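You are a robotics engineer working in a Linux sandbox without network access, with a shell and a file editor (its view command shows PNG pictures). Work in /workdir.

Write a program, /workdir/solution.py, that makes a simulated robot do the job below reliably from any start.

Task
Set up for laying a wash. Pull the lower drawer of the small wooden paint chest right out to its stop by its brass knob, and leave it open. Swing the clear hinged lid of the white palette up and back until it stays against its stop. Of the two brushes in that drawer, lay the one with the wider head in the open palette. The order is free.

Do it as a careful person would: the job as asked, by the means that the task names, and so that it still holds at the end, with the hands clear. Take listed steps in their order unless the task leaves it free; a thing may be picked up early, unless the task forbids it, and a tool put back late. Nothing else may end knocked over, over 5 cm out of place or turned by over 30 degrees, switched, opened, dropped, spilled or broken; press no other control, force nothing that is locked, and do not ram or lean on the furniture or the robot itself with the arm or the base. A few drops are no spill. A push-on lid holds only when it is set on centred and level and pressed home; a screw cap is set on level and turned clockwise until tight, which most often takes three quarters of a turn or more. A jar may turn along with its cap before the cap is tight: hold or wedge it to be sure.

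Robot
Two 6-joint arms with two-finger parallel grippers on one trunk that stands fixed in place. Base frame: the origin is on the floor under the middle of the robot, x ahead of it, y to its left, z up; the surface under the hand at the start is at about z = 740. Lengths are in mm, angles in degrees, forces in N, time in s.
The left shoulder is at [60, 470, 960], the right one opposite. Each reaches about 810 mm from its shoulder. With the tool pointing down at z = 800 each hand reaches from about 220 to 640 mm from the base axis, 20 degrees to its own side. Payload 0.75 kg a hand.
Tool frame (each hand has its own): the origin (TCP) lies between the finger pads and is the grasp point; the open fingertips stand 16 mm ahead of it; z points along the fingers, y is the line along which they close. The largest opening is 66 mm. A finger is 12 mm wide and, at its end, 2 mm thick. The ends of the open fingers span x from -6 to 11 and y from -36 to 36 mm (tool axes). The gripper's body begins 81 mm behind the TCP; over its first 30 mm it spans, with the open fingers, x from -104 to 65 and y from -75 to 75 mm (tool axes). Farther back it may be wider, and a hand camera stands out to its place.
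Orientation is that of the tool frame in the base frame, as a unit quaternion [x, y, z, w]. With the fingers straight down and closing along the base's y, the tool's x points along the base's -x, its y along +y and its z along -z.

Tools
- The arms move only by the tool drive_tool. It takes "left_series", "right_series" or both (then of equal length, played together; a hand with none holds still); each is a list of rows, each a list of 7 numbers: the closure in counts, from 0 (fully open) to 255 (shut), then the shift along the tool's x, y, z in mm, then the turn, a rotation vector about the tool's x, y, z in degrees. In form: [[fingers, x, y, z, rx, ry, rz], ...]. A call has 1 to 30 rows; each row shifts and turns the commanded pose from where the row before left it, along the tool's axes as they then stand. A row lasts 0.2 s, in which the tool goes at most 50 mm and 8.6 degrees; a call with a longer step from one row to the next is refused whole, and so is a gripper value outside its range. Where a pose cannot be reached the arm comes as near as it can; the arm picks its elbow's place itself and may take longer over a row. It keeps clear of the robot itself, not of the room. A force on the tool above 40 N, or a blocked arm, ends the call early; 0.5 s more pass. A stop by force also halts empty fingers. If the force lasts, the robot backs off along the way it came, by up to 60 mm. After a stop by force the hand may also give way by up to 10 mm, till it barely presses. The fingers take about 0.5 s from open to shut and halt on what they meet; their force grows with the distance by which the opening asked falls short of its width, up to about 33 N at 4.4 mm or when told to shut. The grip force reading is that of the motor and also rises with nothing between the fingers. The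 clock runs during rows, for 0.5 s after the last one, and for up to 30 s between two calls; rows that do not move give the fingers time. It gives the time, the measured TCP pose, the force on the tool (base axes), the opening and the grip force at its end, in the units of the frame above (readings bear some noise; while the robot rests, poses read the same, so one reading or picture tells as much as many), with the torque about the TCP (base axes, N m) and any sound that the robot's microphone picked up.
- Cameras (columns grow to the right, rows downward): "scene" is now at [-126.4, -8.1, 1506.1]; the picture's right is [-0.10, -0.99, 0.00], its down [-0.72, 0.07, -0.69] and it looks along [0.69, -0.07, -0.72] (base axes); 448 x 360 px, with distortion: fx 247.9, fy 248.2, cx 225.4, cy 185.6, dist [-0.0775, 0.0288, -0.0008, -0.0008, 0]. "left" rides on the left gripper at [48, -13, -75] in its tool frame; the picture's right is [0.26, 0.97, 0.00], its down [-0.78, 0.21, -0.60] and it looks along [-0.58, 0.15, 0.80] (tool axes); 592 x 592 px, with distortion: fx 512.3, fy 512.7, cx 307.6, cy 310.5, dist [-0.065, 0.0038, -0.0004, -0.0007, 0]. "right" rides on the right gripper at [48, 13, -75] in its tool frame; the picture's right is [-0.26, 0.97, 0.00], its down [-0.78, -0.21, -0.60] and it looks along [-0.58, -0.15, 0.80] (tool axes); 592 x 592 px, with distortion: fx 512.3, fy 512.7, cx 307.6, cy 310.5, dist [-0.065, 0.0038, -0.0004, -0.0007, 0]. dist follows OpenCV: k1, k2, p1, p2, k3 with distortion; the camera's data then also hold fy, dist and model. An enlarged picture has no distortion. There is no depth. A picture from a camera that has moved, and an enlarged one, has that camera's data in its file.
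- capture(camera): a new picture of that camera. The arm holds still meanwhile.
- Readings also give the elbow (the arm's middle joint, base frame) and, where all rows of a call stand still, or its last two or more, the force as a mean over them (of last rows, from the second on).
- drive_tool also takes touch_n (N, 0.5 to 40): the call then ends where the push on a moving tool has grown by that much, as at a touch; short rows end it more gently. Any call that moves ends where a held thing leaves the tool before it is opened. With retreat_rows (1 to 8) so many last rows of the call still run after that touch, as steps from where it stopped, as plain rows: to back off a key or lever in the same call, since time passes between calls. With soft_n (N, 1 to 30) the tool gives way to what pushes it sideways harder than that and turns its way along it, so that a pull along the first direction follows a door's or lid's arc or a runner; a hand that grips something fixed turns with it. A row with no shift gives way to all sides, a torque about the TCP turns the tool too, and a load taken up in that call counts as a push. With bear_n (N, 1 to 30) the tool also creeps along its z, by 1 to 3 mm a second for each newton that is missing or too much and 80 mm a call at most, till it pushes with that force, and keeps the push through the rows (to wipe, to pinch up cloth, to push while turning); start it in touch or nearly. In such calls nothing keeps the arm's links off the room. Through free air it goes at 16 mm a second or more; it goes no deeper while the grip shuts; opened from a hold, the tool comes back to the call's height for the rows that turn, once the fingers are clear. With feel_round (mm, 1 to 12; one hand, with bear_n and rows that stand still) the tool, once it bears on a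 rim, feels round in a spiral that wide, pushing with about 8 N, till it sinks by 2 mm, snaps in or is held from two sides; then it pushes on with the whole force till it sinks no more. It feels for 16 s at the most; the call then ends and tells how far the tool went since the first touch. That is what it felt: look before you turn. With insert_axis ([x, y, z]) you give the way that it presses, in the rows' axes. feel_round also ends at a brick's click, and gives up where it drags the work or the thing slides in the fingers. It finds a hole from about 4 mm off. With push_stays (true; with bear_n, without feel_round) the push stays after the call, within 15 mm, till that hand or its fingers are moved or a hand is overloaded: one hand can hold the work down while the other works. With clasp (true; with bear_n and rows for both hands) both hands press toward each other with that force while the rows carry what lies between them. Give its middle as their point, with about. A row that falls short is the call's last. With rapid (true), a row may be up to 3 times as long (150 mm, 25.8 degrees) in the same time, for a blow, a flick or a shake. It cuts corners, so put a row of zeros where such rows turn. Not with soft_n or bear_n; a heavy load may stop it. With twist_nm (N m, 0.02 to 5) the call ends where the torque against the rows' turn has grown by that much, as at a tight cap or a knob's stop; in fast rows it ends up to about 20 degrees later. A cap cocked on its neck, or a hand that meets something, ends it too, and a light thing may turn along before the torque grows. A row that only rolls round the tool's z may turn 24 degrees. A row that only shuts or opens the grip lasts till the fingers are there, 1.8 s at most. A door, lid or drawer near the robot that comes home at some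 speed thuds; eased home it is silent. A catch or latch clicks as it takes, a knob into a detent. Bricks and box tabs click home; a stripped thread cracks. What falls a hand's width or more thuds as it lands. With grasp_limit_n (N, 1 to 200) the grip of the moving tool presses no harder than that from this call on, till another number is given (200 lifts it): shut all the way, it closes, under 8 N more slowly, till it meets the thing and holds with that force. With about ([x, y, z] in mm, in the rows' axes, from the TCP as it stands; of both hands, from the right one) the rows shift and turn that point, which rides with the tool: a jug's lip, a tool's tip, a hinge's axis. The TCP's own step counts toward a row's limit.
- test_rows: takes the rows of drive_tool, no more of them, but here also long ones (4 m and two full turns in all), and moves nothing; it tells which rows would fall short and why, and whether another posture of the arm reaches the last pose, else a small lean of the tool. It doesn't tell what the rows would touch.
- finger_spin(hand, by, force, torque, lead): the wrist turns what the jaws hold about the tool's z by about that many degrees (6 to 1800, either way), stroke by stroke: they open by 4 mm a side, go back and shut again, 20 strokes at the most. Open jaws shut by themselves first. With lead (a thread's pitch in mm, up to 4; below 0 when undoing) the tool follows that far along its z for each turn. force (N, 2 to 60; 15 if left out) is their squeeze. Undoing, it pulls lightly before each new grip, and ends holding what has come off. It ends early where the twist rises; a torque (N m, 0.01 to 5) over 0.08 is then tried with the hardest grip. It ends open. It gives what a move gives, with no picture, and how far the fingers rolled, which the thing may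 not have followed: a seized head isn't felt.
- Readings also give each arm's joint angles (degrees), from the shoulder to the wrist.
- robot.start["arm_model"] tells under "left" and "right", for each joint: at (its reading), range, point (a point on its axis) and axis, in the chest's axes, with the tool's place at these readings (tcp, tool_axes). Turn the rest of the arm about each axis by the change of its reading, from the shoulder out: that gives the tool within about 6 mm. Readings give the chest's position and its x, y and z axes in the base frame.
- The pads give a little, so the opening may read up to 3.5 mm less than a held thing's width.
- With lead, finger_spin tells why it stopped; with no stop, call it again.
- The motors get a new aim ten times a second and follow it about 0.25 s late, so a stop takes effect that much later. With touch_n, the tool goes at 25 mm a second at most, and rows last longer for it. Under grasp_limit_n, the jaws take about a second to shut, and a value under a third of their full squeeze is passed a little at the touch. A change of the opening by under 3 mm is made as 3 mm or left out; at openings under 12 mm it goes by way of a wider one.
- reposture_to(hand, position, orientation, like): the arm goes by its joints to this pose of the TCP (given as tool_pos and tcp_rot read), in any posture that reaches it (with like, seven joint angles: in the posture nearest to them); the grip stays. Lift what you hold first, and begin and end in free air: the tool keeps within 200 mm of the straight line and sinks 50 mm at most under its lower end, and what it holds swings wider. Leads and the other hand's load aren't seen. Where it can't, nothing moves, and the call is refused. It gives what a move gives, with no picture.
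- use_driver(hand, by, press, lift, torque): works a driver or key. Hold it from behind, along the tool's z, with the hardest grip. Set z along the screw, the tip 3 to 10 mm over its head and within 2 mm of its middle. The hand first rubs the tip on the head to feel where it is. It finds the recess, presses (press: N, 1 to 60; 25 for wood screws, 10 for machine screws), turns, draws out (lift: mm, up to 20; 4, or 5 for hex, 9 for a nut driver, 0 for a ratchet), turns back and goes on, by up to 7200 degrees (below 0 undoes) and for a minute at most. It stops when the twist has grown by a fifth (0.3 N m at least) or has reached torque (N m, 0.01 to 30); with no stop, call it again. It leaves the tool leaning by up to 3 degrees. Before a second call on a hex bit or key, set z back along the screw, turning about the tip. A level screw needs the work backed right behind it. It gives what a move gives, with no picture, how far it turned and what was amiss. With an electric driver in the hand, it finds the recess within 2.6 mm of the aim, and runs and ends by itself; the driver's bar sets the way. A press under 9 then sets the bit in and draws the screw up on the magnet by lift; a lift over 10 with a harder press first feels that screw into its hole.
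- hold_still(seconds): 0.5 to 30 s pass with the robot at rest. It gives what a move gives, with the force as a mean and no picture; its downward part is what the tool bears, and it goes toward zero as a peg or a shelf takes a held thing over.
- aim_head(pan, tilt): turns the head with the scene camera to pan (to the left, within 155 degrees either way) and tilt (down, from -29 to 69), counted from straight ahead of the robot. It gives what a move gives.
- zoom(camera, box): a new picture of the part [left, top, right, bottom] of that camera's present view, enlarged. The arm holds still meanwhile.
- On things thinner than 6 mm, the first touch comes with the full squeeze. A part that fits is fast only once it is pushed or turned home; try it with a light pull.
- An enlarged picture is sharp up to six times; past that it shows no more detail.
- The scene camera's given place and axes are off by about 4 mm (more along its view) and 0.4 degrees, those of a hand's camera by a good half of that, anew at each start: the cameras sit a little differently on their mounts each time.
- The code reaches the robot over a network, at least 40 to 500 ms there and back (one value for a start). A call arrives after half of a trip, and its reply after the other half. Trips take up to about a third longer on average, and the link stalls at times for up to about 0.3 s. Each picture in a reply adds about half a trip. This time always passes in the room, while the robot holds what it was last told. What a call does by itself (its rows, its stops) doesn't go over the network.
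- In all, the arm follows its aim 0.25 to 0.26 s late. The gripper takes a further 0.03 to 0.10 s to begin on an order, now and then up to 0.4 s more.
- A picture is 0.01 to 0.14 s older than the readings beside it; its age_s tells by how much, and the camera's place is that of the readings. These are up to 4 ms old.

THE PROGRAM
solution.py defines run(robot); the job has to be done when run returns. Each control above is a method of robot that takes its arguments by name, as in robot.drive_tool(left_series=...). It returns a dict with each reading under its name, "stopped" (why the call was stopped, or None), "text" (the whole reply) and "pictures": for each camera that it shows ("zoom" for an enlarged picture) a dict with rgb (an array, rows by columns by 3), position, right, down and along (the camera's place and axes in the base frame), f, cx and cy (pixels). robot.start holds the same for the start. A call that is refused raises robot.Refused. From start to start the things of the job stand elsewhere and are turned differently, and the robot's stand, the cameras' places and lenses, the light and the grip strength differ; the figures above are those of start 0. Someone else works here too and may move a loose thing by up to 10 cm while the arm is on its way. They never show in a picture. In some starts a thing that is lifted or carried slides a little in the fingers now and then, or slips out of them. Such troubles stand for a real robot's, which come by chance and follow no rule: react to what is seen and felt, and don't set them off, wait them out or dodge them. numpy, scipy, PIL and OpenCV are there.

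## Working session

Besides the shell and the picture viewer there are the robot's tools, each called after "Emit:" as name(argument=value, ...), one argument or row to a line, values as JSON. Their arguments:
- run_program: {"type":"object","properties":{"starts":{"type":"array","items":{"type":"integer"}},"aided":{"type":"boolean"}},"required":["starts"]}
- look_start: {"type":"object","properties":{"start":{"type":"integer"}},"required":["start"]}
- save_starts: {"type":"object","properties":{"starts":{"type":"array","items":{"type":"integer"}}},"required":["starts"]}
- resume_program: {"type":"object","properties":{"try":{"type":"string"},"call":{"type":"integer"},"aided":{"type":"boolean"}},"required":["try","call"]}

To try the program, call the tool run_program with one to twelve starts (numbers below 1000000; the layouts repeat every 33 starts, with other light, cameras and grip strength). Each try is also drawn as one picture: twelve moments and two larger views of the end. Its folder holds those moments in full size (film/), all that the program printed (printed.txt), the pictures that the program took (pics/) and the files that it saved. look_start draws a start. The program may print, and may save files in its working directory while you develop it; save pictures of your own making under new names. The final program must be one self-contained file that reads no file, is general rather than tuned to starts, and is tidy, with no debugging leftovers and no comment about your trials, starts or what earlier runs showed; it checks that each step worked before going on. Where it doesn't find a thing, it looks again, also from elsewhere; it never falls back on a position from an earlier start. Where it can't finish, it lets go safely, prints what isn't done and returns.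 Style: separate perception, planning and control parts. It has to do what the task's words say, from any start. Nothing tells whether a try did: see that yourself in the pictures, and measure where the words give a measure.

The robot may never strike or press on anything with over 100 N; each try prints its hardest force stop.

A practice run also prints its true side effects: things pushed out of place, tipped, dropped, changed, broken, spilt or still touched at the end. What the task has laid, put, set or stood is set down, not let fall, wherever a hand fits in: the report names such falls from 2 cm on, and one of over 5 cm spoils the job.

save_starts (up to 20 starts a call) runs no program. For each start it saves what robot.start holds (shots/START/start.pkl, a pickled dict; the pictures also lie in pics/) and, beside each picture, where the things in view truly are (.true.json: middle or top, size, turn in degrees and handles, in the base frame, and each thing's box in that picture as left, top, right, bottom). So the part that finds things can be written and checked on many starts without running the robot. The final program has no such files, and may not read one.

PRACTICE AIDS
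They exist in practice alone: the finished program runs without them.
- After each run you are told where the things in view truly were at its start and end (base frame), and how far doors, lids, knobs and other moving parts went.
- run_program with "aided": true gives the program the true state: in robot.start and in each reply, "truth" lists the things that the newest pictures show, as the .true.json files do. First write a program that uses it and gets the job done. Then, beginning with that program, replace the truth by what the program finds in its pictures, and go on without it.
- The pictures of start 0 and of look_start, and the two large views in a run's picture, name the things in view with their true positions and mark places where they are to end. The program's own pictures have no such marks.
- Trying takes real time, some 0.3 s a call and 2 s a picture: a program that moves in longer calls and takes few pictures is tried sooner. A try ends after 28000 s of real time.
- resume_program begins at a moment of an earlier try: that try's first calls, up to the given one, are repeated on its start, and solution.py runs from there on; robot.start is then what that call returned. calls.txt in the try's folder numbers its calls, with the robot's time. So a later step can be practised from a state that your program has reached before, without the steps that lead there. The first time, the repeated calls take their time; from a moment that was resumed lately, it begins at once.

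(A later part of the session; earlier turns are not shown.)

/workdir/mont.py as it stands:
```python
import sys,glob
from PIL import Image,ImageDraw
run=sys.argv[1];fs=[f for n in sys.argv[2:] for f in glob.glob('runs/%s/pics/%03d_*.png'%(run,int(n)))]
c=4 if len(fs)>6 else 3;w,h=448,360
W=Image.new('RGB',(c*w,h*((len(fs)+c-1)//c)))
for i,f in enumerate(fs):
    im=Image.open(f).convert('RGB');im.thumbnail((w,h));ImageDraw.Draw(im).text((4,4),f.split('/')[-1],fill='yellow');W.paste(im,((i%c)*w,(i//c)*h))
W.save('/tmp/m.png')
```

```bash
cd /workdir; awk '{printf "%s:%s:%s ", $1,$2,substr($4,1,2)} END{print ""}' runs/090_start244/calls.txt | fold -w 220 | tail -38; ls runs/090_start244/pics | grep png | sed -n '60,217p' | tr '\n' ' '
```

```text
8:241.8:dr 79:242.0:ca 80:247.3:dr 81:253.3:dr 82:253.5:zo 83:255.4:zo 84:255.9:zo 85:256.3:ca 86:257.4:zo 87:258.2:zo 88:258.5:zo 89:264.1:dr 90:268.0:dr 91:273.4:dr 92:277.7:dr 93:282.8:dr 94:283.0:zo 95:287.4:dr 96:28
9.7:dr 97:292.0:dr 98:294.4:dr 99:294.6:zo 100:300.5:dr 101:301.4:dr 102:304.2:dr 103:309.2:dr 104:313.9:dr 105:318.5:dr 106:321.6:dr 107:321.8:zo 108:324.6:dr 109:329.0:dr 110:331.5:dr 111:334.0:dr 112:338.1:dr 113:342.
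3:dr 114:346.3:dr 115:351.0:dr 116:355.4:dr 117:360.5:dr 118:360.7:zo 119:361.1:zo 120:361.4:ca 121:362.4:zo 122:363.1:zo 123:363.4:zo 124:368.5:dr 125:373.2:dr 126:377.6:dr 127:382.7:dr 128:382.9:zo 129:387.6:dr 130:389
.9:dr 131:390.1:zo 132:396.0:dr 133:396.9:dr 134:399.5:dr 135:403.5:dr 136:407.4:dr 137:412.2:dr 138:414.8:dr 139:419.4:dr 140:423.5:dr 141:427.2:dr 142:431.7:dr 143:436.5:dr 144:442.0:dr 145:442.3:zo 146:442.7:zo 147:44
3.0:ca 148:444.0:zo 149:444.8:zo 150:445.1:zo 151:446.2:zo 152:450.1:dr 153:453.9:dr 154:459.0:dr 155:459.3:zo 156:464.1:dr 157:466.4:dr 158:466.6:zo 159:470.6:dr 160:472.9:dr 161:476.1:dr 162:476.3:zo 163:480.7:dr 164:4
85.4:dr 165:485.6:zo 166:491.1:dr 167:496.2:dr 168:502.2:dr 169:508.1:dr 170:512.6:dr 171:518.0:dr 172:518.2:zo 173:518.6:zo 174:519.0:zo 175:519.3:ca 176:520.3:zo 177:521.1:zo 178:521.4:zo 179:527.9:dr 180:532.5:dr 181:
537.2:dr 182:542.8:dr 183:543.0:zo 184:547.3:dr 185:549.6:dr 186:552.0:dr 187:554.4:dr 188:554.6:zo 189:560.2:dr 190:563.3:dr 191:567.3:dr 192:571.0:dr 193:575.5:dr 194:580.1:dr 195:585.4:dr 196:585.6:zo 197:586.1:zo 198
:586.6:zo 199:586.9:ca 200:587.8:zo 201:588.6:zo 202:589.0:zo 203:591.0:dr 204:596.1:dr 205:601.8:dr 206:605.0:dr 207:607.3:dr 208:607.5:ca 209:607.8:zo 210:611.9:dr 211:616.2:dr 212:618.2:dr 213:621.9:dr 214:622.1:zo 21
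5:627.2:dr 216:627.4:zo 217:632.0:dr 218:632.2:zo 219:636.5:dr 220:636.7:zo 221:639.1:dr 222:639.3:zo 223:641.8:dr 224:642.0:zo 225:643.1:dr 226:644.6:dr 227:650.3:dr 228:652.6:dr 229:655.0:dr 230:657.7:dr 231:662.9:dr 2
32:668.8:dr 233:669.1:zo 234:669.5:zo 235:669.9:zo 236:670.2:zo 237:670.5:zo 238:675.3:dr 239:679.9:dr 240:685.3:dr 241:689.2:dr 242:694.0:dr 243:694.2:zo 244:698.8:dr 245:701.1:dr 246:703.5:dr 247:705.9:dr 248:706.1:zo 
249:711.7:dr 250:714.9:dr 251:718.9:dr 252:722.8:dr 253:727.5:dr 254:731.9:dr 255:737.0:dr 256:737.3:zo 257:737.7:zo 258:738.1:zo 259:738.4:zo 260:738.7:zo 261:747.9:dr 262:753.2:dr 263:757.2:dr 264:761.9:dr 265:762.1:zo
 266:766.5:dr 267:768.9:dr 268:771.2:dr 269:773.5:dr 270:773.7:zo 271:777.2:dr 272:781.2:dr 273:782.1:dr 274:784.7:dr 275:788.8:dr 276:792.9:dr 277:797.9:dr 278:800.4:dr 279:805.2:dr 280:807.9:dr 281:810.4:dr 282:813.0:d
r 283:817.1:dr 284:819.4:dr 285:821.8:dr 286:825.6:dr 287:830.1:dr 288:834.5:dr 289:839.6:dr 290:839.9:zo 291:840.3:zo 292:840.6:zo 293:840.9:zo 294:841.3:zo 295:847.2:dr 296:851.3:dr 297:856.9:dr 298:861.6:dr 299:867.2:
dr 300:867.4:zo 301:871.5:dr 302:873.9:dr 303:876.2:dr 304:878.5:dr 305:878.8:zo 306:885.1:dr 307:886.0:dr 308:889.0:dr 309:893.9:dr 310:898.5:dr 311:902.9:dr 312:906.4:dr 313:906.6:zo 314:909.4:dr 315:914.3:dr 316:918.3
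:dr 317:920.7:dr 318:923.0:dr 319:927.5:dr 320:930.5:dr 321:935.4:dr 322:940.1:dr 323:945.7:dr 324:945.9:zo 325:946.3:zo 326:946.6:zo 327:946.9:zo 328:947.2:zo 329:952.1:dr 330:956.7:dr 331:961.6:dr 332:967.2:dr 333:967.
4:zo 334:971.9:dr 335:974.2:dr 336:976.5:dr 337:976.7:zo 338:982.7:dr 339:983.6:dr 340:986.1:dr 341:990.0:dr 342:994.6:dr 343:997.1:dr 344:1001.7:dr 345:1005.6:dr 346:1008.0:dr 347:1010.3:dr 348:1014.0:dr 349:1018.6:dr 3
50:1023.3:dr 351:1028.9:dr 352:1029.2:zo 353:1029.6:zo 354:1030.0:zo 355:1030.3:zo 356:1030.6:zo 357:1031.7:zo 358:1035.7:dr 359:1039.8:dr 360:1044.9:dr 361:1045.1:zo 362:1050.0:dr 363:1050.2:zo 364:1054.3:dr 365:1056.8:
dr 366:1060.2:dr 367:1060.3:zo 368:1064.5:dr 369:1069.0:dr 370:1069.2:zo 371:1074.2:dr 372:1079.6:dr 373:1079.8:zo 374:1085.3:dr 375:1091.3:dr 376:1094.5:dr 377:1099.4:dr 378:1105.2:dr 379:1108.9:dr 380:1113.5:dr 381:111
7.4:dr 382:1122.2:dr 383:1128.0:dr 384:1130.3:dr 385:1132.7:dr 386:1136.4:dr 387:1140.1:dr 388:1144.7:dr 389:1147.4:dr 390:1151.5:dr 391:1154.2:dr 392:1159.2:dr 393:1159.4:zo 394:1159.8:zo 395:1160.1:zo 396:1160.3:zo 397
:1160.7:zo 398:1167.6:dr 399:1172.3:dr 400:1176.7:dr 401:1181.8:dr 402:1182.0:zo 403:1186.3:dr 404:1188.7:dr 405:1191.0:dr 406:1193.3:dr 407:1193.7:zo 408:1199.2:dr 409:1202.4:dr 410:1206.4:dr 411:1210.1:dr 412:1214.7:dr
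 413:1219.5:dr 414:1225.0:dr 415:1225.2:zo 416:1225.7:zo 417:1226.0:zo 418:1226.3:zo 419:1226.6:zo 420:1234.7:dr 421:1240.2:dr 422:1244.2:dr 423:1249.0:dr 424:1249.2:zo 425:1253.6:dr 426:1256.0:dr 427:1258.3:dr 428:1260.
6:dr 429:1260.8:zo 430:1266.4:dr 431:1272.4:dr 432:1276.2:dr 433:1280.7:dr 434:1285.5:dr 435:1291.1:dr 436:1291.3:zo 437:1291.7:zo 438:1292.0:zo 439:1292.3:zo 440:1292.6:zo 441:1300.5:dr 442:1305.9:dr 443:1309.8:dr 444:1
314.5:dr 445:1314.8:zo 446:1319.3:dr 447:1321.6:dr 448:1324.0:dr 449:1324.2:zo 450:1329.7:dr 451:1332.9:dr 452:1336.8:dr 453:1340.7:dr 454:1345.5:dr 455:1349.8:dr 456:1355.0:dr 457:1355.2:zo 458:1355.6:zo 459:1356.0:zo 4
60:1356.3:zo 461:1356.6:zo 462:1365.8:dr 463:1371.2:dr 464:1375.1:dr 465:1380.0:dr 466:1380.2:zo 467:1384.5:dr 468:1387.0:dr 469:1389.4:dr 470:1389.6:zo 471:1396.0:dr 472:1397.0:dr 473:1399.5:dr 474:1403.0:dr 475:1407.4:
dr 476:1410.0:dr 477:1414.7:dr 478:1418.7:dr 479:1421.0:dr 480:1423.3:dr 481:1427.1:dr 482:1431.6:dr 483:1436.0:dr 484:1441.1:dr 485:1441.3:zo 486:1441.8:zo 487:1442.1:zo 488:1442.5:zo 489:1442.8:zo 490:1443.2:zo 491:144
5.9:dr 492:1449.8:dr 493:1454.8:dr 494:1457.1:dr 495:1459.5:dr 496:1459.7:zo 497:1465.4:dr 498:1467.0:dr 499:1470.1:dr 500:1474.0:dr 501:1476.5:dr 502:1478.1:dr 503:1483.2:dr 504:1485.6:dr 505:1488.1:dr 506:1491.9:dr 507
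:1496.4:dr 508:1496.6:zo 509:1497.0:zo 510:1497.3:zo 511:1497.7:zo 512:1498.0:zo 513:1503.0:dr 514:1507.0:dr 515:1511.7:dr 516:1516.5:dr 517:1522.2:dr 518:1522.4:zo 519:1526.7:dr 520:1529.1:dr 521:1531.4:dr 522:1533.8:dr
 523:1534.0:zo 524:1539.5:dr 525:1542.9:dr 526:1547.0:dr 527:1550.7:dr 528:1555.3:dr 529:1560.0:dr 530:1565.6:dr 531:1565.8:zo 532:1566.2:zo 533:1566.5:zo 534:1566.9:zo 535:1567.3:zo 536:1576.7:dr 537:1582.2:dr 538:1586.
2:dr 539:1591.0:dr 540:1591.2:zo 541:1595.3:dr 542:1597.8:dr 543:1600.1:dr 544:1602.6:dr 545:1602.8:zo 546:1608.4:dr 547:1613.7:dr 548:1617.7:dr 549:1622.5:dr 550:1627.4:dr 551:1632.9:dr 552:1633.1:zo 553:1633.5:zo 554:1
633.8:zo 555:1634.2:zo 556:1634.5:zo 557:1644.8:dr 558:1650.5:dr 559:1654.5:dr 560:1659.2:dr 561:1659.4:zo 562:1663.6:dr 563:1665.9:dr 564:1668.2:dr 565:1670.5:dr 566:1670.7:zo 567:1674.4:dr 568:1678.6:dr 569:1679.5:dr 5
70:1682.0:dr 571:1686.2:dr 572:1690.5:dr 573:1695.4:dr 574:1698.0:dr 575:1703.6:dr 576:1707.8:dr 577:1710.1:dr 578:1712.5:dr 579:1716.2:dr 580:1720.8:dr 581:1725.5:dr 582:1731.1:dr 583:1731.3:zo 584:1731.8:zo 585:1732.1:
zo 586:1732.4:zo 587:1732.8:zo 588:1733.0:zo 589:1738.5:dr 590:1743.8:dr 591:1746.1:dr 592:1748.5:dr 593:1750.8:dr 594:1751.0:ca 595:1752.7:dr 596:1757.0:dr 597:1759.4:dr 598:1761.7:dr 599:1764.0:dr 600:1767.6:dr 601:176
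9.1:dr 602:1774.3:dr 603:1776.8:dr 604:1782.1:dr 605:1782.3:zo 606:1786.8:dr 607:1789.2:dr 608:1792.6:dr 609:1794.1:dr 610:1798.8:dr 611:1801.2:dr 612:1803.5:dr 613:1807.7:dr 614:1812.0:dr 615:1817.0:dr 616:1817.2:zo 617
:1817.7:zo 618:1818.0:zo 619:1818.3:zo 620:1818.6:zo 621:1819.1:zo 622:1819.9:zo 623:1822.0:dr 624:1825.6:dr 625:1829.9:dr 626:1830.2:ca 627:1834.9:dr 628:1839.1:dr 629:1844.0:dr 630:1844.2:ca 631:1849.0:dr 632:1853.9:dr
 633:1854.1:ca 634:1858.8:dr 635:1863.7:dr 636:1868.5:dr 637:1871.4:dr 638:1877.5:dr 639:1879.0:dr 640:1883.8:dr 641:1889.3:dr 642:1892.3:dr 643:1894.6:dr 644:1896.9:dr 645:1897.1:ca 646:1897.4:zo 647:1900.9:dr 648:1904.
8:dr 649:1907.2:dr 650:1908.7:dr 651:1911.1:dr 652:1911.3:zo 653:1913.7:dr 654:1914.0:zo 655:1916.4:dr 656:1916.6:zo 657:1919.0:dr 658:1919.2:zo 659:1921.7:dr 660:1921.9:zo 661:1924.2:dr 662:1925.2:dr 663:1926.7:dr 664:1
932.7:dr 665:1935.0:dr 666:1937.3:dr 667:1939.9:dr 668:1945.0:dr 669:1951.0:dr 670:1951.2:zo 671:1951.5:zo 672:1951.9:zo 673:1952.2:zo 674:1952.5:zo 675:1952.8:zo 676:1953.5:zo 677:1955.5:dr 678:1959.0:dr 679:1963.3:dr 6
80:1963.5:ca 681:1968.1:dr 682:1972.4:dr 683:1977.4:dr 684:1977.6:ca 685:1982.3:dr 686:1987.2:dr 687:1987.6:ca 688:1992.2:dr 689:1997.1:dr 690:2001.7:dr 691:2006.2:dr 692:2011.6:dr 693:2013.9:dr 694:2016.2:dr 
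194_zoom.png 198_zoom.png 201_zoom.png 210_zoom.png 211_zoom.png 212_zoom.png 213_scene.png 214_zoom.png 215_zoom.png 216_zoom.png 221_zoom.png 227_zoom.png 236_zoom.png 237_zoom.png 238_zoom.png 239_scene.png 240_zoom.png 241_zoom.png 242_zoom.png 248_right.png 249_zoom.png 255_zoom.png 257_zoom.png 259_zoom.png 261_zoom.png 263_zoom.png 265_zoom.png 275_zoom.png 276_zoom.png 277_zoom.png 278_zoom.png 279_zoom.png 286_zoom.png 291_zoom.png 300_zoom.png 301_zoom.png 302_zoom.png 303_zoom.png 304_zoom.png 309_zoom.png 315_zoom.png 336_zoom.png 337_zoom.png 338_zoom.png 339_zoom.png 340_zoom.png 347_zoom.png 352_zoom.png 361_zoom.png 372_zoom.png 374_zoom.png 375_zoom.png 376_zoom.png 377_zoom.png 382_zoom.png 386_zoom.png 402_zoom.png 403_zoom.png 404_zoom.png 405_zoom.png 406_zoom.png 407_zoom.png 411_zoom.png 414_zoom.png 418_zoom.png 421_zoom.png 424_zoom.png 445_zoom.png 446_zoom.png 447_zoom.png 448_zoom.png 449_zoom.png 455_zoom.png 460_zoom.png 468_zoom.png 469_zoom.png 470_zoom.png 471_zoom.png 472_zoom.png 478_zoom.png 483_zoom.png 490_zoom.png 491_zoom.png 492_zoom.png 493_zoom.png 494_zoom.png 500_zoom.png 504_zoom.png 512_zoom.png 513_zoom.png 514_zoom.png 515_zoom.png 516_zoom.png 522_zoom.png 526_zoom.png 541_zoom.png 542_zoom.png 543_zoom.png 544_zoom.png 545_zoom.png 546_zoom.png 553_zoom.png 565_zoom.png 566_zoom.png 567_zoom.png 568_zoom.png 569_zoom.png 576_zoom.png 581_zoom.png 589_zoom.png 590_zoom.png 591_zoom.png 592_zoom.png 593_zoom.png 598_zoom.png 604_zoom.png 611_zoom.png 612_zoom.png 613_zoom.png 614_zoom.png 615_zoom.png 620_zoom.png 625_zoom.png 643_zoom.png 644_zoom.png 645_zoom.png 646_zoom.png 647_zoom.png 648_zoom.png 654_right.png 666_zoom.png 677_zoom.png 678_zoom.png 679_zoom.png 680_zoom.png 681_zoom.png 682_zoom.png 683_zoom.png 687_right.png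 691_right.png 694_left.png 707_right.png 708_zoom.png 714_zoom.png 716_zoom.png 718_zoom.png 720_zoom.png 722_zoom.png 732_zoom.png 733_zoom.png 734_zoom.png 735_zoom.png 736_zoom.png 737_zoom.png 738_zoom.png 742_right.png 747_right.png 750_left.png 
```

```bash
cd /workdir; cat src/1_perception.py
```

```text
# ======================================================================================
# Perception: from pictures to poses
# ======================================================================================


class View:
    """One picture with its camera."""

    def __init__(self, picture):
        u, _, vt = np.linalg.svd(np.array([picture[k] for k in ("right", "down", "along")], float).T)
        self.rgb = np.ascontiguousarray(picture["rgb"], np.uint8)
        self.pose = pose(u @ vt, picture["position"])
        self.focal = np.array([picture["f"], picture.get("fy") or picture["f"]], float)
        self.centre = np.array([picture["cx"], picture["cy"]], float)
        self.size = np.array(self.rgb.shape[1::-1])
        self.dist = np.zeros(5) if picture.get("dist") is None else np.array(picture["dist"], float)

    @property
    def position(self):
        return self.pose[:3, 3]

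    def _distort(self, xy):
        k1, k2, p1, p2 = self.dist[:4]
        x, y = xy[..., 0], xy[..., 1]
        r = np.minimum(x * x + y * y, 2.5)
        gain = 1 + k1 * r + k2 * r * r
        return np.stack([x * gain + 2 * p1 * x * y + p2 * (r + 2 * x * x),
                         y * gain + 2 * p2 * x * y + p1 * (r + 2 * y * y)], -1)

    def pixels(self, spots):
        local = (spots - self.position) @ self.pose[:3, :3]
        xy = np.clip(local[..., :2] / np.maximum(local[..., 2:], 1.0), -5, 5)
        return self._distort(xy) * self.focal + self.centre

    def rays(self, pixels):
        seen = (np.asarray(pixels, float) - self.centre) / self.focal
        xy = seen
        for _ in range(6):
            xy = xy + seen - self._distort(xy)
        return unit(points(xy[..., 0], xy[..., 1], 1.0) @ self.pose[:3, :3].T)

    def colours(self, spots):
        """The colours seen at a two-dimensional array of places; NaN outside the picture."""
        uv = self.pixels(spots).astype(np.float32)
        return cv2.remap(self.rgb.astype(np.float32), uv[..., 0], uv[..., 1], cv2.INTER_LINEAR,
                         borderValue=(np.nan,) * 3)

    def box_around(self, spots):
        """A part of the picture, of the picture's own shape, that holds these places."""
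        uv = self.pixels(spots).reshape(-1, 2)
        half = self.size / 2 * np.clip((np.ptp(uv, axis=0) / self.size).max(), 1 / 6, 1)
        middle = np.clip((uv.min(0) + uv.max(0)) / 2, half, self.size - half)
        return [float(v) for v in (*(middle - half), *(middle + half))]


def at_height(origin, rays, z):
    return origin + rays * (z - origin[2]) / rays[..., 2:]


def lightness(rgb):
    return np.log(rgb.min(-1) + 15.0)


def light_rectangles(view, half, z, count=3):
    """The likeliest poses of a light, level rectangle on a darker ground."""
    step, radius = 5.0, 130
    gaze = yaw_of(view.pose) + 90
    middle = place(flat_pose(0, 0, gaze), 600 * X)
    ticks = np.arange(-radius, radius + 1) * step
    cells = np.rint(half / step).astype(int)
    found = []
    for yaw in gaze + np.arange(-90, 90, 3.0):
        frame = flat_pose(middle[0], middle[1], yaw)
        top = np.log(view.colours(place(frame, points(ticks[:, None], ticks, z))).mean(-1) + 15)
        sides = []
        for axis, sign in itertools.product((0, 1), (1, -1)):
            slope = np.nan_to_num(ndimage.gaussian_filter1d(top, 1.3, axis, order=1))
            edge = ndimage.uniform_filter1d(np.clip(sign * slope, -0.02, 0.08), 2 * cells[1 - axis], 1 - axis)
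            sides.append(np.roll(ndimage.maximum_filter1d(edge, 3, axis), sign * cells[axis], axis))
        score = ndimage.gaussian_filter(np.sum(sides, 0), 1.0)
        i, j = np.unravel_index(score.argmax(), score.shape)
        found.append((score[i, j], frame @ flat_pose(ticks[i], ticks[j], 0)))
    best = []
    for _, frame in sorted(found, key=lambda item: -item[0]):
        if all(apart(frame, other)[0] > 40 or apart(frame, other)[1] > 8 for other in best):
            best.append(frame)
    return best[:count]


# ---- the palette ----

RimMarks = namedtuple("RimMarks", "origin rays normals")
RIM_STRETCHES = 88


def mark_rim(view, palette, search):
    """Sight lines to the bright bead of the tray's rim, near where this pose puts it."""
    across = np.arange(-search - 5, search + 5.1, 0.25)
    spots, normals = [], []
    for normal in (X, -X, Y, -Y):
        along = np.cross(Z, normal)
        out, length = abs(normal[:2]) @ RIM_HALF, abs(along[:2]) @ RIM_HALF
        count = int(length // 10 - 1.5) * 2
        stations = (np.arange(count * 5) - count * 2.5 + 0.5) * 2
        strip = place(palette, RIM_Z * Z + stations[:, None, None] * along + (out + across)[:, None] * normal)
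        profiles = np.median(lightness(view.colours(strip)).reshape(count, 5, -1), 1)
        slope = np.nan_to_num(ndimage.gaussian_filter1d(profiles, 2.5, order=1)) * 4
        rise, fall = np.maximum(slope, 0), np.maximum(-slope, 0)
        ridge = np.max([np.sqrt(np.roll(rise, k, 1) * np.roll(fall, -k, 1)) for k in range(7, 12)], 0)
        ridge = ndimage.gaussian_filter1d(ridge, 1.5) * (abs(across) <= search)
        for i in np.flatnonzero(ridge.max(1) > 0.025):
            spots.append(strip[5 * i + 2, ridge[i].argmax()])
            normals.append(normal[:2])
    return RimMarks(view.position, np.reshape(spots, (-1, 3)) - view.position, np.reshape(normals, (-1, 2)))


def rim_misses(marks, palette):
    origin = place(np.linalg.inv(palette), marks.origin)
    spots = at_height(origin, marks.rays @ palette[:3, :3], RIM_Z)
    return (spots[:, :2] * marks.normals).sum(1) - abs(marks.normals) @ RIM_HALF


def fit_rim(view, guess, searches=(16, 6, 3)):
    """The level pose of the tray near a guess, and the share of its rim that bears it out."""
    def moved(x):
        return shift(x[3] * unit(place(guess, RIM_Z * Z) - view.position)) @ guess @ flat_pose(*x[:3])

    x = np.zeros(4)
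    for search in searches:
        marks = mark_rim(view, moved(x), search)
        x = least_squares(lambda x: np.r_[rim_misses(marks, moved(x)), x * [0.002, 0.002, 0.002, 0.05]],
                          x, loss="cauchy", f_scale=search / 8).x
    return guess @ flat_pose(*x[:3]), (abs(rim_misses(marks, moved(x))) < 1.2).sum() / RIM_STRETCHES


def paint_at(view, frame, ys, z):
    """How much the colour varies along some strips across the tray."""
    rgb = np.log(view.colours(place(frame, points(np.arange(-80, 81, 2.0), ys[:, None], z))) + 15)
    return np.nan_to_num((rgb - rgb.mean(-1, keepdims=True)).std(1)).mean()


def face_tab(view, palette):
    """The tray's pose turned so that x points at the tab: the empty brush well then lies toward +y."""
    well = np.arange(DIVIDER_Y + 5, RIM_HALF[1] - 5, 2.0)
    return min((palette, palette @ flat_pose(0, 0, 180)),
               key=lambda frame: sum(paint_at(view, frame, well, z) for z in (TABLE_Z + 5, RIM_Z)))


def fit_tray(view, guess):
    """As fit_rim, for a rough guess. The divider looks like an end of the rim, but beyond a true end it is dark."""
    def light_beyond(frame):
        x, y = grid(np.arange(-90, 91, 4), TRAY_HALF[1] + np.arange(4, 21, 2))
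        strips = [place(frame, points(x, end * y, [[TABLE_Z], [RIM_Z]])) for end in (1, -1)]
        return sum(np.nan_to_num(view.colours(strip), nan=128).mean((1, 2)).min() for strip in strips)

    shifted = fit_rim(view, guess)[0] @ shift(points(0, np.arange(-32, 33, 8), 0))
    palette, share = fit_rim(view, min(shifted, key=light_beyond))
    return face_tab(view, palette), share


def vividness(view, palette):
    """How strong the colour is at each place on the tray's floor."""
    spots = place(palette, points(np.arange(-80, 81.0), np.arange(-125, 100.0)[:, None], TRAY_FLOOR + 2))
    return np.log(cv2.GaussianBlur(np.nan_to_num(view.colours(spots)), (0, 0), 3) + 15).std(-1)


def is_unveiled(now, veiled):
    """Whether most of the paints are more vivid than they were under the shut lid."""
    paints = veiled > np.percentile(veiled, 60)
    note("clear", 0.1 * np.median(now[paints] / veiled[paints]) * 1000)
    return np.median(now[paints] / veiled[paints]) > 1.08


def paint_features(view, palette):
    spots = points(np.arange(-160, 160, 0.7)[:, None], np.arange(-210, 210, 0.7), TABLE_Z + 6)
    grey = np.nan_to_num(view.colours(place(palette, spots))).mean(-1).astype(np.uint8)
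    keys, codes = cv2.SIFT_create(contrastThreshold=0.015).detectAndCompute(grey, None)
    return np.array([spots[round(k.pt[1]), round(k.pt[0])] for k in keys]), codes


def match_paint(reference, view, palette):
    """Places on the tray's floor (palette frame) and the hand camera's sight lines to them, or None."""
    spots, codes = paint_features(view, palette)
    if len(spots) < 20:
        return None
    pairs = {a.trainIdx: a.queryIdx for a, b in cv2.BFMatcher().knnMatch(reference[1], codes, 2)
             if a.distance < 0.8 * b.distance}
    if len(pairs) < 20:
        return None
    known, seen = reference[0][list(pairs.values())], spots[list(pairs)]
    agree = cv2.findHomography(known[:, :2], seen[:, :2], cv2.RANSAC, 4.0)[1].ravel() > 0
    if agree.sum() < 20:
        return None
    return known[agree], place(palette, seen[agree]) - view.position


def track_paint(reference, view, palette):
    """The tray's pose from the paints on its floor, or None where too few of them show."""
    match = match_paint(reference, view, palette)
    if match is None:
        return None
    known, seen = (spots[:, 0] + 1j * spots[:, 1] for spots in (match[0], view.position + match[1]))
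    turn = np.vdot(known - known.mean(), seen - seen.mean())
    middle = seen.mean() - known.mean() * turn / abs(turn)
    return flat_pose(middle.real, middle.imag, np.angle(turn, deg=True))


def is_tipped(reference, view, palette):
    """Whether the paints on its floor show the tray to be tipped up about its rear edge."""
    def misses(x):
        frame = palette @ flat_pose(*x[:3]) @ turned_about(points(-TRAY_HALF[0], 0, TABLE_Z), spin(Y, -x[3]))
        return np.cross(unit(match[1]), place(frame, match[0]) - view.position).ravel()

    match = match_paint(reference, view, palette)
    tilt = least_squares(misses, np.zeros(4), loss="soft_l1", f_scale=0.3).x[3] if match else 0.0
    note("tilt" if tilt > 0.3 or not match else "confirm level", tilt)
    return tilt > 1.5


# ---- the arms' own errors ----

def fit_arm(name, looks, reference, palette):
    """An arm's true kinematics, from (joints, view) pairs in which its camera sees the tray.
    Also gives the share of the rim marks that the result explains."""
    spread = np.array([1.5, 0.5, 0.5, 3, 3, 3, 5, 5, 1, 1.5, 1.5, 1.5, 0.2, 0.2, 0.2])
    joints = np.array([q for q, _ in looks])
    read = ArmModel(name).tool(joints)

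    def as_seen(errors):
        model = ArmModel(name, errors)
        return read @ np.linalg.inv(model.tool(joints) @ model.mount) @ palette

    def solve(misses, errors, scale):
        def cost(errors):
            m = np.concatenate(misses(as_seen(errors))) / scale
            return np.r_[0.5 * np.sign(m) * np.sqrt(np.log1p(m * m)), errors / spread]
        return least_squares(cost, errors, x_scale=spread, max_nfev=40).x

    def paint_misses(frames):
        return [(at_height(place(np.linalg.inv(f), view.position), m[1] @ f[:3, :3], TABLE_Z + 6) - m[0]).ravel()
                for f, (_, view), m in zip(frames, looks, matches) if m]

    matches = [match_paint(reference, view, palette) for _, view in looks]
    if sum(m is not None for m in matches) < 3:
        return ArmModel(name), 0.0
    errors = solve(paint_misses, np.zeros(15), 15.0)
    for search in (6, 3):
        marks = [mark_rim(view, f, search) for (_, view), f in zip(looks, as_seen(errors))]
        errors = solve(lambda frames: list(map(rim_misses, marks, frames)), errors, search / 6)
    misses = np.concatenate(list(map(rim_misses, marks, as_seen(errors))))
    return ArmModel(name, errors), (abs(misses) < 0.8).mean()


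# ---- the chest ----

def brassiness(rgb):
    red, green, blue = np.moveaxis(rgb + 4.0, -1, 0)
    return (green - blue) / (green + blue), (red - green) / (red + green)


def brass_blobs(rgb):
    yellow, red = brassiness(cv2.GaussianBlur(np.nan_to_num(rgb), (0, 0), 1.0))
    return ndimage.gaussian_filter(yellow - red, 5.0) - ndimage.gaussian_filter(yellow - red, 12.0)


def fit_chest(view, guess):
    """The chest's pose from the two knobs, one above the other, and the level seams of its front; or None."""
    ys, zs = np.arange(-170, 170.1, 1.0), np.arange(TABLE_Z - 10, BOARD_Z - 20, 1.0)

    def front(frame, depth):
        return np.nan_to_num(view.colours(place(frame, points(depth, ys, zs[:, None]))))

    def seams(frame):
        return (np.diff(np.log(front(frame, CHEST_FRONT) + 15).mean(1), axis=0) ** 2).sum()

    chest = guess
    for _ in range(2):
        blobs = brass_blobs(front(chest, 0.0))
        gap = int(UPPER_KNOB_Z - KNOB_Z)
        pairs = np.minimum(blobs[:-gap], blobs[gap:])
        i, j = np.unravel_index(pairs.argmax(), pairs.shape)
        if pairs[i, j] < 0.03:
            return None
        knob = at_height(view.position, place(chest, [0, ys[j], zs[i]]) - view.position, KNOB_Z)
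        chest = max(flat_pose(knob[0], knob[1], yaw_of(chest) + np.arange(-6, 6.1, 0.25)), key=seams)
    return chest


def measure_travel(view, chest):
    """How far the lower knob, brass with wood on either side, stands out from its shut place; or None."""
    travels, ys = np.arange(-30, DRAWER_TRAVEL + 35), np.arange(-36, 37.0)
    rgb = np.nan_to_num(view.colours(place(chest, points(-travels[:, None], ys, KNOB_Z))))
    yellow, red = (ndimage.gaussian_filter(shade, 4.0) for shade in brassiness(cv2.GaussianBlur(rgb, (0, 0), 1.0)))
    brass = yellow - red
    in_wood = np.minimum(red[:, :-48], red[:, 48:]) > min(red.min() + 0.045, 0.06)
    knob = (brass[:, 24:-24] - np.maximum(brass[:, :-48], brass[:, 48:])) * in_wood
    note("travel", knob.max(), np.sort(knob.max(1))[-45])
    return travels[knob.max(1).argmax()] if knob.max() > 0.1 else None


def find_knob(view, expected):
    """The middle of the brass knob that a hand camera sees near an expected place, or None."""
    yellow, _ = brassiness(cv2.GaussianBlur(view.rgb.astype(np.float32), (0, 0), 1.2))
    across = unit(np.cross(Z, expected - view.position))
    knobs = []
    for level in np.arange(0.2, 0.4, 0.02):
        mask = cv2.morphologyEx((yellow > level).astype(np.uint8), cv2.MORPH_OPEN, np.ones((5, 5)))
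        for contour in cv2.findContours(mask, cv2.RETR_EXTERNAL, cv2.CHAIN_APPROX_NONE)[0]:
            hull = cv2.convexHull(contour)
            m = cv2.moments(hull)
            if m["m00"] > max(900, 0.7 * np.pi * cv2.minEnclosingCircle(hull)[1] ** 2):
                sight = view.rays(np.array([m["m10"], m["m01"]]) / m["m00"])
                knobs.append(view.position + sight * KNOB_SIZE / np.ptp(view.rays(hull[:, 0]) @ across))
    knobs = [knob for knob in knobs if norm(knob - expected) < 18]
    return np.median(knobs, 0) if knobs else None


def track_chest(before, after, chest):
    """The chest's pose in a later view, from how far the board on its top has slid."""
    margin = 60
    xs, ys = (np.arange(-half - margin - 8, half + margin + 8) for half in BOARD_HALF)
    spots = place(chest, points(BOARD_MIDDLE + xs[:, None], ys[ys > -2 * margin], BOARD_Z))
    old, new = (np.nan_to_num(view.colours(spots)) for view in (before, after))
    y, x = cv2.minMaxLoc(cv2.matchTemplate(new, old[margin:-margin, margin:-margin], cv2.TM_CCOEFF_NORMED))[3]
    return chest @ flat_pose(x - margin, y - margin, 0)


# ---- the brushes ----

Brush = namedtuple("Brush", "frame width")


def maroon_at(view, frame, xs, ys):
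    yellow, red = brassiness(view.colours(place(frame, points(xs[:, None], ys, 0))))
    return red - yellow


def ferrule(view, frame):
    """How much brass there is beyond the handle's end at +x, and how wide it is where the bristles begin."""
    xs, ys = HANDLE_HALF + np.arange(6.0, 31), np.arange(-24, 25.0)
    yellow = np.nan_to_num(brassiness(view.colours(place(frame, points(xs[:, None], ys, 0))))[0])
    brass = ndimage.gaussian_filter(yellow, 1.0) - max(np.median(yellow[:, :6]), np.median(yellow[:, -6:]))
    level = brass[:, abs(ys) < 4].mean()
    return level, np.percentile((brass > abs(level) / 2).sum(1), 85)


def fit_brush(view, line):
    """The brush whose handle lies along this frame's x. The handle is thickest near the brass ferrule."""
    xs = np.arange(-140, 141.0)
    seen = maroon_at(view, line, xs, np.arange(-10, 10.1, 0.5))
    maroon, in_picture = np.nan_to_num(seen), ~np.isnan(seen).any(1)
    thickness = (maroon > np.percentile(maroon.max(1), 90) * 0.4).sum(1) + 0.01

    def likeness(x, end):
        shape = np.interp(end * (xs - x), *HANDLE_SHAPE, left=0, right=0) * in_picture + 0.01
        brass, _ = ferrule(view, line @ flat_pose(x, 0, 90 - 90 * end))
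        return unit(shape) @ unit(thickness) + 0.3 * np.clip(brass, 0, 0.08)

    x, end = max(itertools.product(np.arange(-50, 51, 2), (1, -1)), key=lambda option: likeness(*option))
    frame = line @ flat_pose(x, 0, 90 - 90 * end)
    return Brush(frame, ferrule(view, frame)[1])


def sight_handle(view, brush, station):
    """How far to the side of its expected place a hand camera sees this station of the handle; or None."""
    xs, ys = np.arange(-HANDLE_HALF, BRUSH_END), np.arange(-22, 22.1, 0.5)
    maroon = ndimage.gaussian_filter(np.nan_to_num(maroon_at(view, brush, xs, ys)), (2, 5))
    ridge = maroon[:, 20:-20] - np.maximum(maroon[:, :-40], maroon[:, 40:])
    here, beyond = (ridge[abs(xs - x) < 15].mean(0) for x in (station, HANDLE_HALF + 35))
    note("sight", here.max(), beyond[here.argmax()])
    return ys[20:-20][here.argmax()] if here.max() > max(0.12, 2 * beyond[here.argmax()]) else None


def is_wide(brush):
    return 0.57 < brush.width / WIDE_HEAD < 1.35


def is_new(frame, brushes):
    """Whether a handle here is another than those of these brushes."""
    return all((abs(place(np.linalg.inv(brush.frame), frame[:3, 3]))[:2] > [120, 12]).any() for brush in brushes)


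def find_brushes(view, plane, radius):
    """The brushes in a frame's x-y plane, known by their maroon handles; the widest head comes first."""
    step = 2.0
    ticks = np.arange(-radius, radius + 1, step)
    found = []
    for yaw in np.arange(0, 180, 2.0):
        frame = plane @ flat_pose(0, 0, yaw)
        seen = maroon_at(view, frame, ticks, ticks)
        maroon = cv2.GaussianBlur(np.nan_to_num(seen), (0, 0), 1.2)
        ridge = maroon - np.maximum(np.roll(maroon, 5, 1), np.roll(maroon, -5, 1))
        evidence = np.where(np.isnan(seen), 0.25, np.tanh(np.maximum(ridge, 0) / 0.15))
        score = ndimage.uniform_filter(evidence, (int(2 * HANDLE_HALF / step) + 1, 3))
        for i, j in np.argwhere((score > 0.55) & (score == ndimage.maximum_filter(score, (61, 9)))):
            found.append((score[i, j], frame @ flat_pose(ticks[i], ticks[j], 0)))
    brushes = []
    for _, line in sorted(found, key=lambda item: -item[0]):
        if is_new(line, brushes):
            brushes.append(fit_brush(view, line))
    return sorted(brushes, key=lambda brush: -brush.width)


def sight_grip(view, tool, grip):
    """A hand's pose on the brush that it holds, which may have slid and turned between the pads; or None."""
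    held = tool @ np.linalg.inv(grip)
    along, normal = held[:3, 0], tool[:3, 1]
    plane = pose(np.column_stack([along, np.cross(normal, along), normal]), held[:3, 3])
    for brush in find_brushes(view, plane, 140):
        pinch = place(np.linalg.inv(brush.frame) @ tool, (TIP - HANDLE_RADIUS) * Z)
        if abs(pinch[0]) < HANDLE_HALF and abs(pinch[1]) < 15 and brush.frame[:3, 0] @ along > -0.2:
            return np.linalg.inv(brush.frame @ np.linalg.inv(plane) @ held) @ tool
    return None
```

```bash
cd /workdir; python3 mont.py 090_start244 173 183 190 194 198 201 210 215 221 227 236 237; ls runs/090_start244/pics | grep png | sed -n '40,60p' | tr '\n' ' '
```

```text
115_zoom.png 122_zoom.png 128_zoom.png 137_zoom.png 150_zoom.png 151_zoom.png 152_scene.png 153_zoom.png 154_zoom.png 155_zoom.png 161_zoom.png 164_zoom.png 180_zoom.png 181_zoom.png 182_scene.png 183_zoom.png 184_zoom.png 185_zoom.png 186_zoom.png 190_zoom.png 194_zoom.png 
```

View /tmp/m.png

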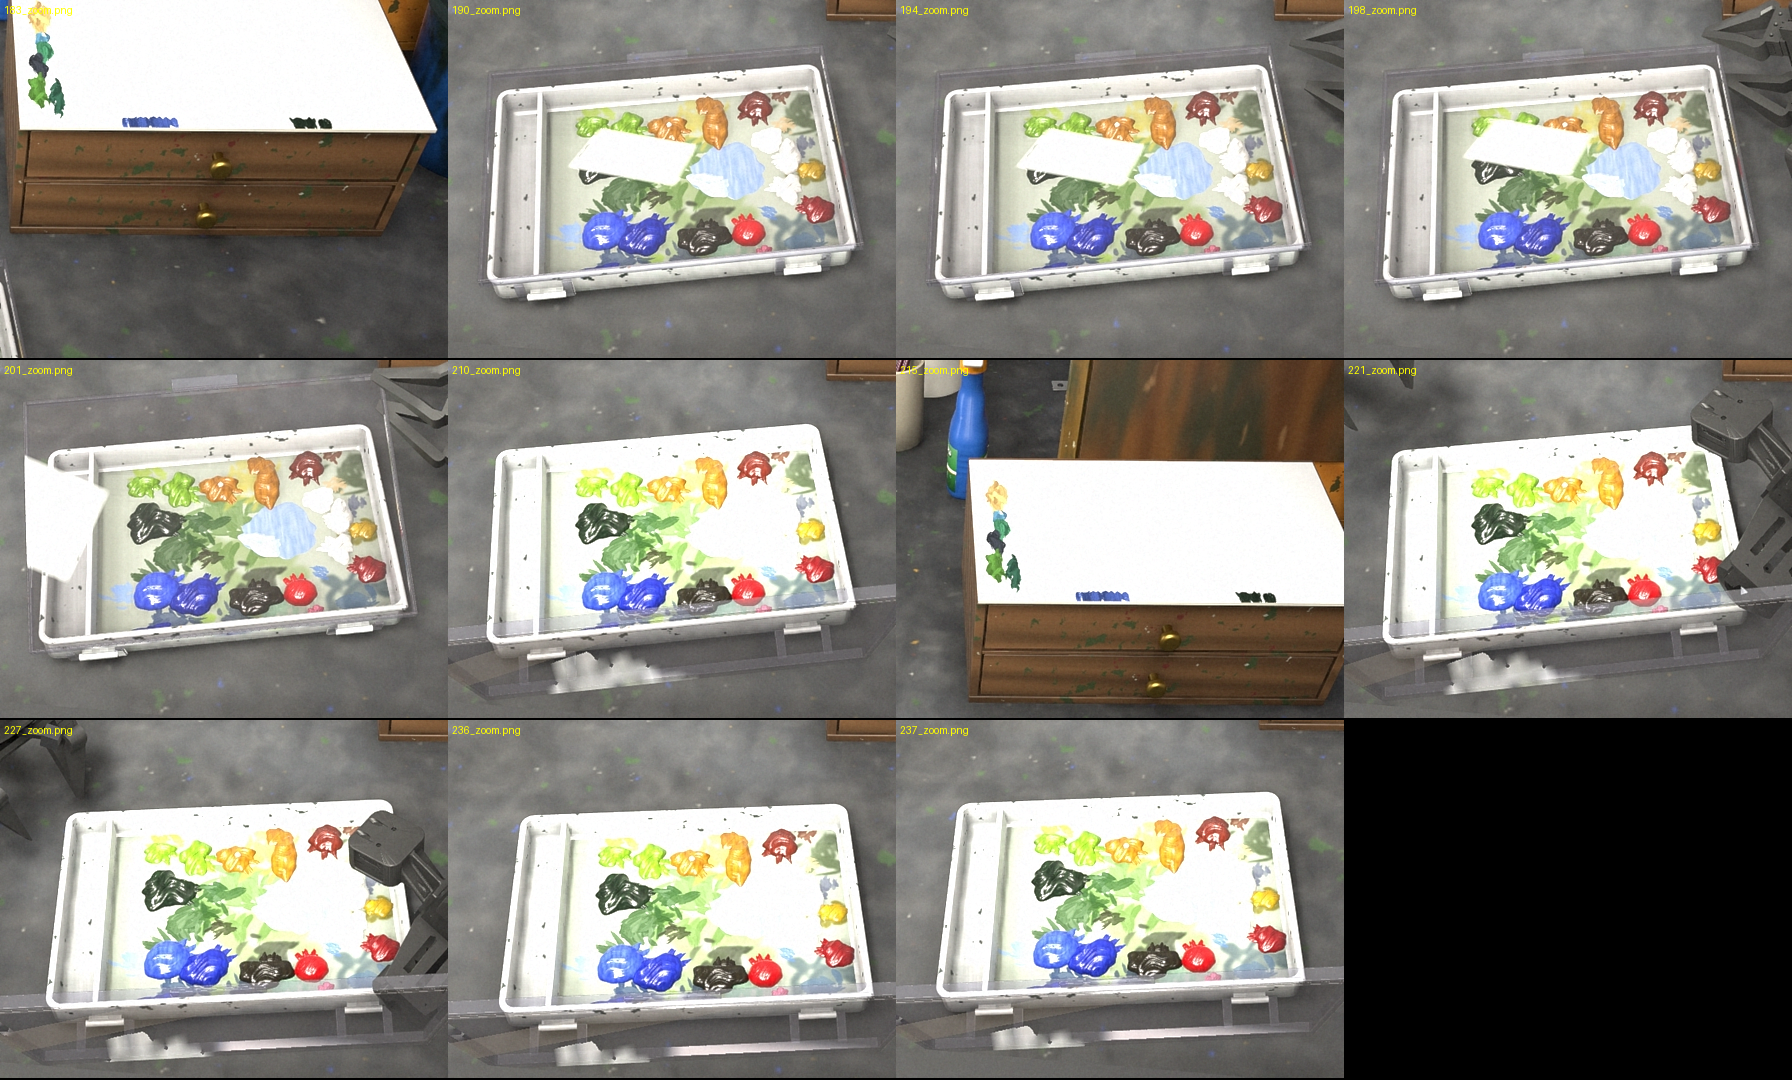

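```bash
cd /workdir; ls dev; ls runs | sed 's/_start.*//' | sort | uniq -c | tail -25; df -h /workdir | tail -1; cat src/3_control.py
```

```text
__pycache__
cam.py
ctl.py
dbg.py
dims.py
e_all.py
e_b.py
e_drag.py
e_fast.py
e_ho.py
e_ho2.py
e_lever.py
e_mu.py
e_nudge.py
e_pad.py
e_pry.json
e_pry.py
e_res.py
e_run.py
e_run2.py
e_t.py
e_tow.py
e_wedge.py
e_wedge2.py
errm.py
fitfr.py
kin.py
knob.py
layouts.py
lib.py
models.pkl
pairs.pkl
pairs.py
pryb.py
rim.py
rim2.py
t_209.py
t_all.py
t_b2.py
t_b3.py
t_br.py
t_carry.py
t_cmp.py
t_dist.py
t_dr.py
t_e.py
t_eight.py
t_f.py
t_fk.py
t_ho.py
t_job.py
t_mc.py
t_mem.py
t_mv.py
t_nu.py
t_nu2.py
t_off.py
t_per.py
t_pick.py
t_pick2.py
t_plan.py
t_r.py
t_room.py
t_s6.py
t_s6b.py
t_s6c.py
t_s6d.py
t_six.py
t_six2.py
t_sw.py
t_sw2.py
t_tab.py
t_tight.py
t_tilt.py
t_tow.py
t_tr.py
t_tr2.py
t_tr3.py
t_tr4.py
t_trk.py
t_viv.py
t_x.py
tape.py
twist1.py
      1 065
      1 066
      1 067
      1 068
      1 069
     12 070
     12 071
      1 072
     12 073
     12 074
      6 075
      6 076
      8 077
      4 078
      6 079
     12 080
      1 081
     12 082
      6 083
     12 085
     12 086
     12 087
      6 088
     12 089
     12 090
/dev/vda        252G  5.0G   77G   7% /
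# ======================================================================================
# Control: from joint paths to rows, and the taking of pictures
# ======================================================================================

STIFFNESS = np.array([150.0, 265, 265, 100, 130, 17]) * 1000 * np.radians(1) ** 2
BLOCKED = 18.0


class Slip(Trouble):
    """A move ended because something came out from between the fingers."""


class Overload(Trouble):
    """A move ended because the force on a hand passed the robot's limit."""


class Arm:
    """One soft arm. To be at its aim, it is commanded beyond it by what its weight,
    the friction in its joints and the force that it is to exert take away."""

    def __init__(self, name, reading):
        self.name = name
        self.nominal = self.model = ArmModel(name)
        self.take(reading)
        self.opening = self.width
        self.aim, self.sense, self.push = self.joints, np.zeros(6), np.zeros(3)

    def take(self, reading):
        coarse = np.delete(reading[f"{self.name}_joint angles"], 2)
        tool = pose(Rotation.from_quat(reading[f"{self.name}_tcp_rot"]).as_matrix(), reading[f"{self.name}_tool_pos"])
        fine = self.nominal.solve(tool, 1 if coarse[4] > 0 else -1)
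        self.joints = fine if abs(fine - coarse).max() < 0.5 else coarse
        self.width = reading[f"{self.name}_gripper_width"]

    @property
    def tool(self):
        return self.model.tool(self.joints)

    def command(self):
        lean, elbow = np.radians(self.aim[1:3])
        upper, fore = 0.2 * np.cos(lean) + np.sin(lean), np.sin(lean + elbow)
        sag = np.array([0, upper + 0.75 * fore, 0.45 * fore, 0, 0, 0])
        friction = np.array([0.12, 0.1 + abs(0.45 * upper + 0.72 * fore), 0.1 + 0.5 * abs(fore), 0.1, 0.2, 0.1])
        give = self.nominal.levers(self.aim) @ self.push / STIFFNESS
        return self.nominal.tool(self.aim - sag + self.sense * friction + give)

    def step(self, aim, push, relax=False):
        """Moves the aim on, and gives the commanded poses before and after."""
        before = self.command()
        self.sense = np.zeros(6) if relax else np.clip(self.sense + (aim - self.aim) / 0.06, -1, 1)
        self.aim, self.push = aim, push
        return before, self.command()

    def rows(self, before, after, count):
        poses = blend(before, after, count + 1)
        closure = float(np.clip(255 * (1 - self.opening / FULL_OPENING), 0, 255))
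        return [[closure, *(a[:3, :3].T @ (b - a)[:3, 3]).tolist(), *turn_between(a, b).tolist()]
                for a, b in zip(poses, poses[1:])]


class Motion:
    """Drives both arms."""

    def __init__(self, robot):
        self.robot = robot
        self.arms = {name: Arm(name, robot.start) for name in SIDES}

    def _send(self, steps):
        series = {name: [] for name in steps[0]}
        for step in steps:
            count = int(max(max(norm((b - a)[:3, 3]) / 45, norm(turn_between(a, b)) / 8) for a, b in step.values())) + 1
            for name, (a, b) in step.items():
                series[name] += self.arms[name].rows(a, b, count)
        for first in range(0, max(map(len, series.values())), 30):
            reply = self.robot.drive_tool(**{f"{name}_series": rows[first:first + 30] for name, rows in series.items()})
            self.reply = reply
            for arm in self.arms.values():
                arm.take(reply)
            if reply["stopped"]:
                for arm in map(self.arms.get, series):
                    arm.aim, arm.sense, arm.push = arm.joints, np.array([0, 1.0, 1, 0, 0, 0]), np.zeros(3)
                why = reply["stopped"]
                raise (Slip if "left the tool" in why else Overload if "force" in why else Trouble)(why)

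    def follow(self, paths, pace, push=None):
        """Runs one or both arms through equally many joint waypoints, at about pace mm a row, easing in and out.
        With push (a force for each arm) they are in touch with something and build that force up on the way."""
        arms = [self.arms[name] for name in paths]
        knots = [np.vstack([arm.aim, paths[arm.name]]) for arm in arms]
        forces = [(arm.push, push[arm.name] if push else np.zeros(3)) for arm in arms]
        lengths = np.max([norm(np.diff(k, axis=0) * [9, 10, 8, 4, 5, 4]) for k in knots], 0) + 0.01
        marks = np.r_[0, np.cumsum(lengths)] / lengths.sum()
        count = int((lengths.sum() + max(norm(b - a) for a, b in forces)) / pace) + 3
        calls = count // 22 + 1
        ramp = np.linspace(0, 1, count // calls + 2)[1:]
        for call in range(calls):
            steps = [{arm.name: arm.step(np.array([np.interp(t, marks, column) for column in k.T]), a + (b - a) * t)
                      for arm, k, (a, b) in zip(arms, knots, forces)}
                     for t in (call + ramp * ramp * (3 - 2 * ramp)) / calls]
            if call == calls - 1:
                steps += [{arm.name: arm.step(arm.aim, arm.push, relax) for arm in arms}
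                          for relax in (False, False, False, not push)]
            self._send(steps)
        if not push:
            for arm in arms:
                arm.aim = arm.joints

    def arrive(self, paths, pace=12, within=1.2):
        """Follows paths through free air and corrects the end until the fingertips are there."""
        goals = {name: np.atleast_2d(path)[-1] for name, path in paths.items()}
        for _ in range(4):
            with contextlib.suppress(Slip):
                self.follow(paths, pace)
            misses = {name: norm(self.miss(name, goal)) for name, goal in goals.items()}
            note("miss", *misses.values(), within)
            if max(misses.values()) > within + BLOCKED:
                raise Trouble("a hand is held up on its way")
            paths = {name: goals[name] for name in goals if misses[name] > within}
            if not paths:
                break

    def rest(self, name):
        """Ends an arm's push and leaves it to the friction in its joints."""
        arm = self.arms[name]
        self._send([{name: arm.step(arm.aim, np.zeros(3), relax=True)}])

    def miss(self, name, goal):
        arm = self.arms[name]
        return place(arm.tool, TIP * Z) - place(arm.model.tool(goal), TIP * Z)

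    def jaws(self, name, opening):
        arm = self.arms[name]
        if abs(arm.opening - opening) > 1:
            arm.opening = opening
            self._send([{name: arm.step(arm.aim, arm.push)}] * 3)
        return arm.width


class Eyes:
    """Takes the pictures."""

    def __init__(self, robot):
        self.robot = robot
        self.wide = View(robot.start["pictures"]["scene"])

    def turn(self, pan, tilt):
        self.robot.aim_head(pan=float(pan), tilt=float(tilt))

    def overview(self):
        self.wide = self.picture("scene")
        return self.wide

    def close_up(self, frame, low, high):
        corners = place(frame, grid(*zip(low, high)).T)
        return View(self.robot.zoom(camera="scene", box=self.wide.box_around(corners))["pictures"]["zoom"])

    def picture(self, camera):
        return View(self.robot.capture(camera=camera)["pictures"][camera])

    def from_hand(self, arm):
        """A hand camera's picture, with the camera where it truly is."""
        view = self.picture(arm.name)
        view.pose = arm.tool @ arm.model.mount @ np.linalg.inv(arm.nominal.tool(arm.joints)) @ view.pose
        return view
```

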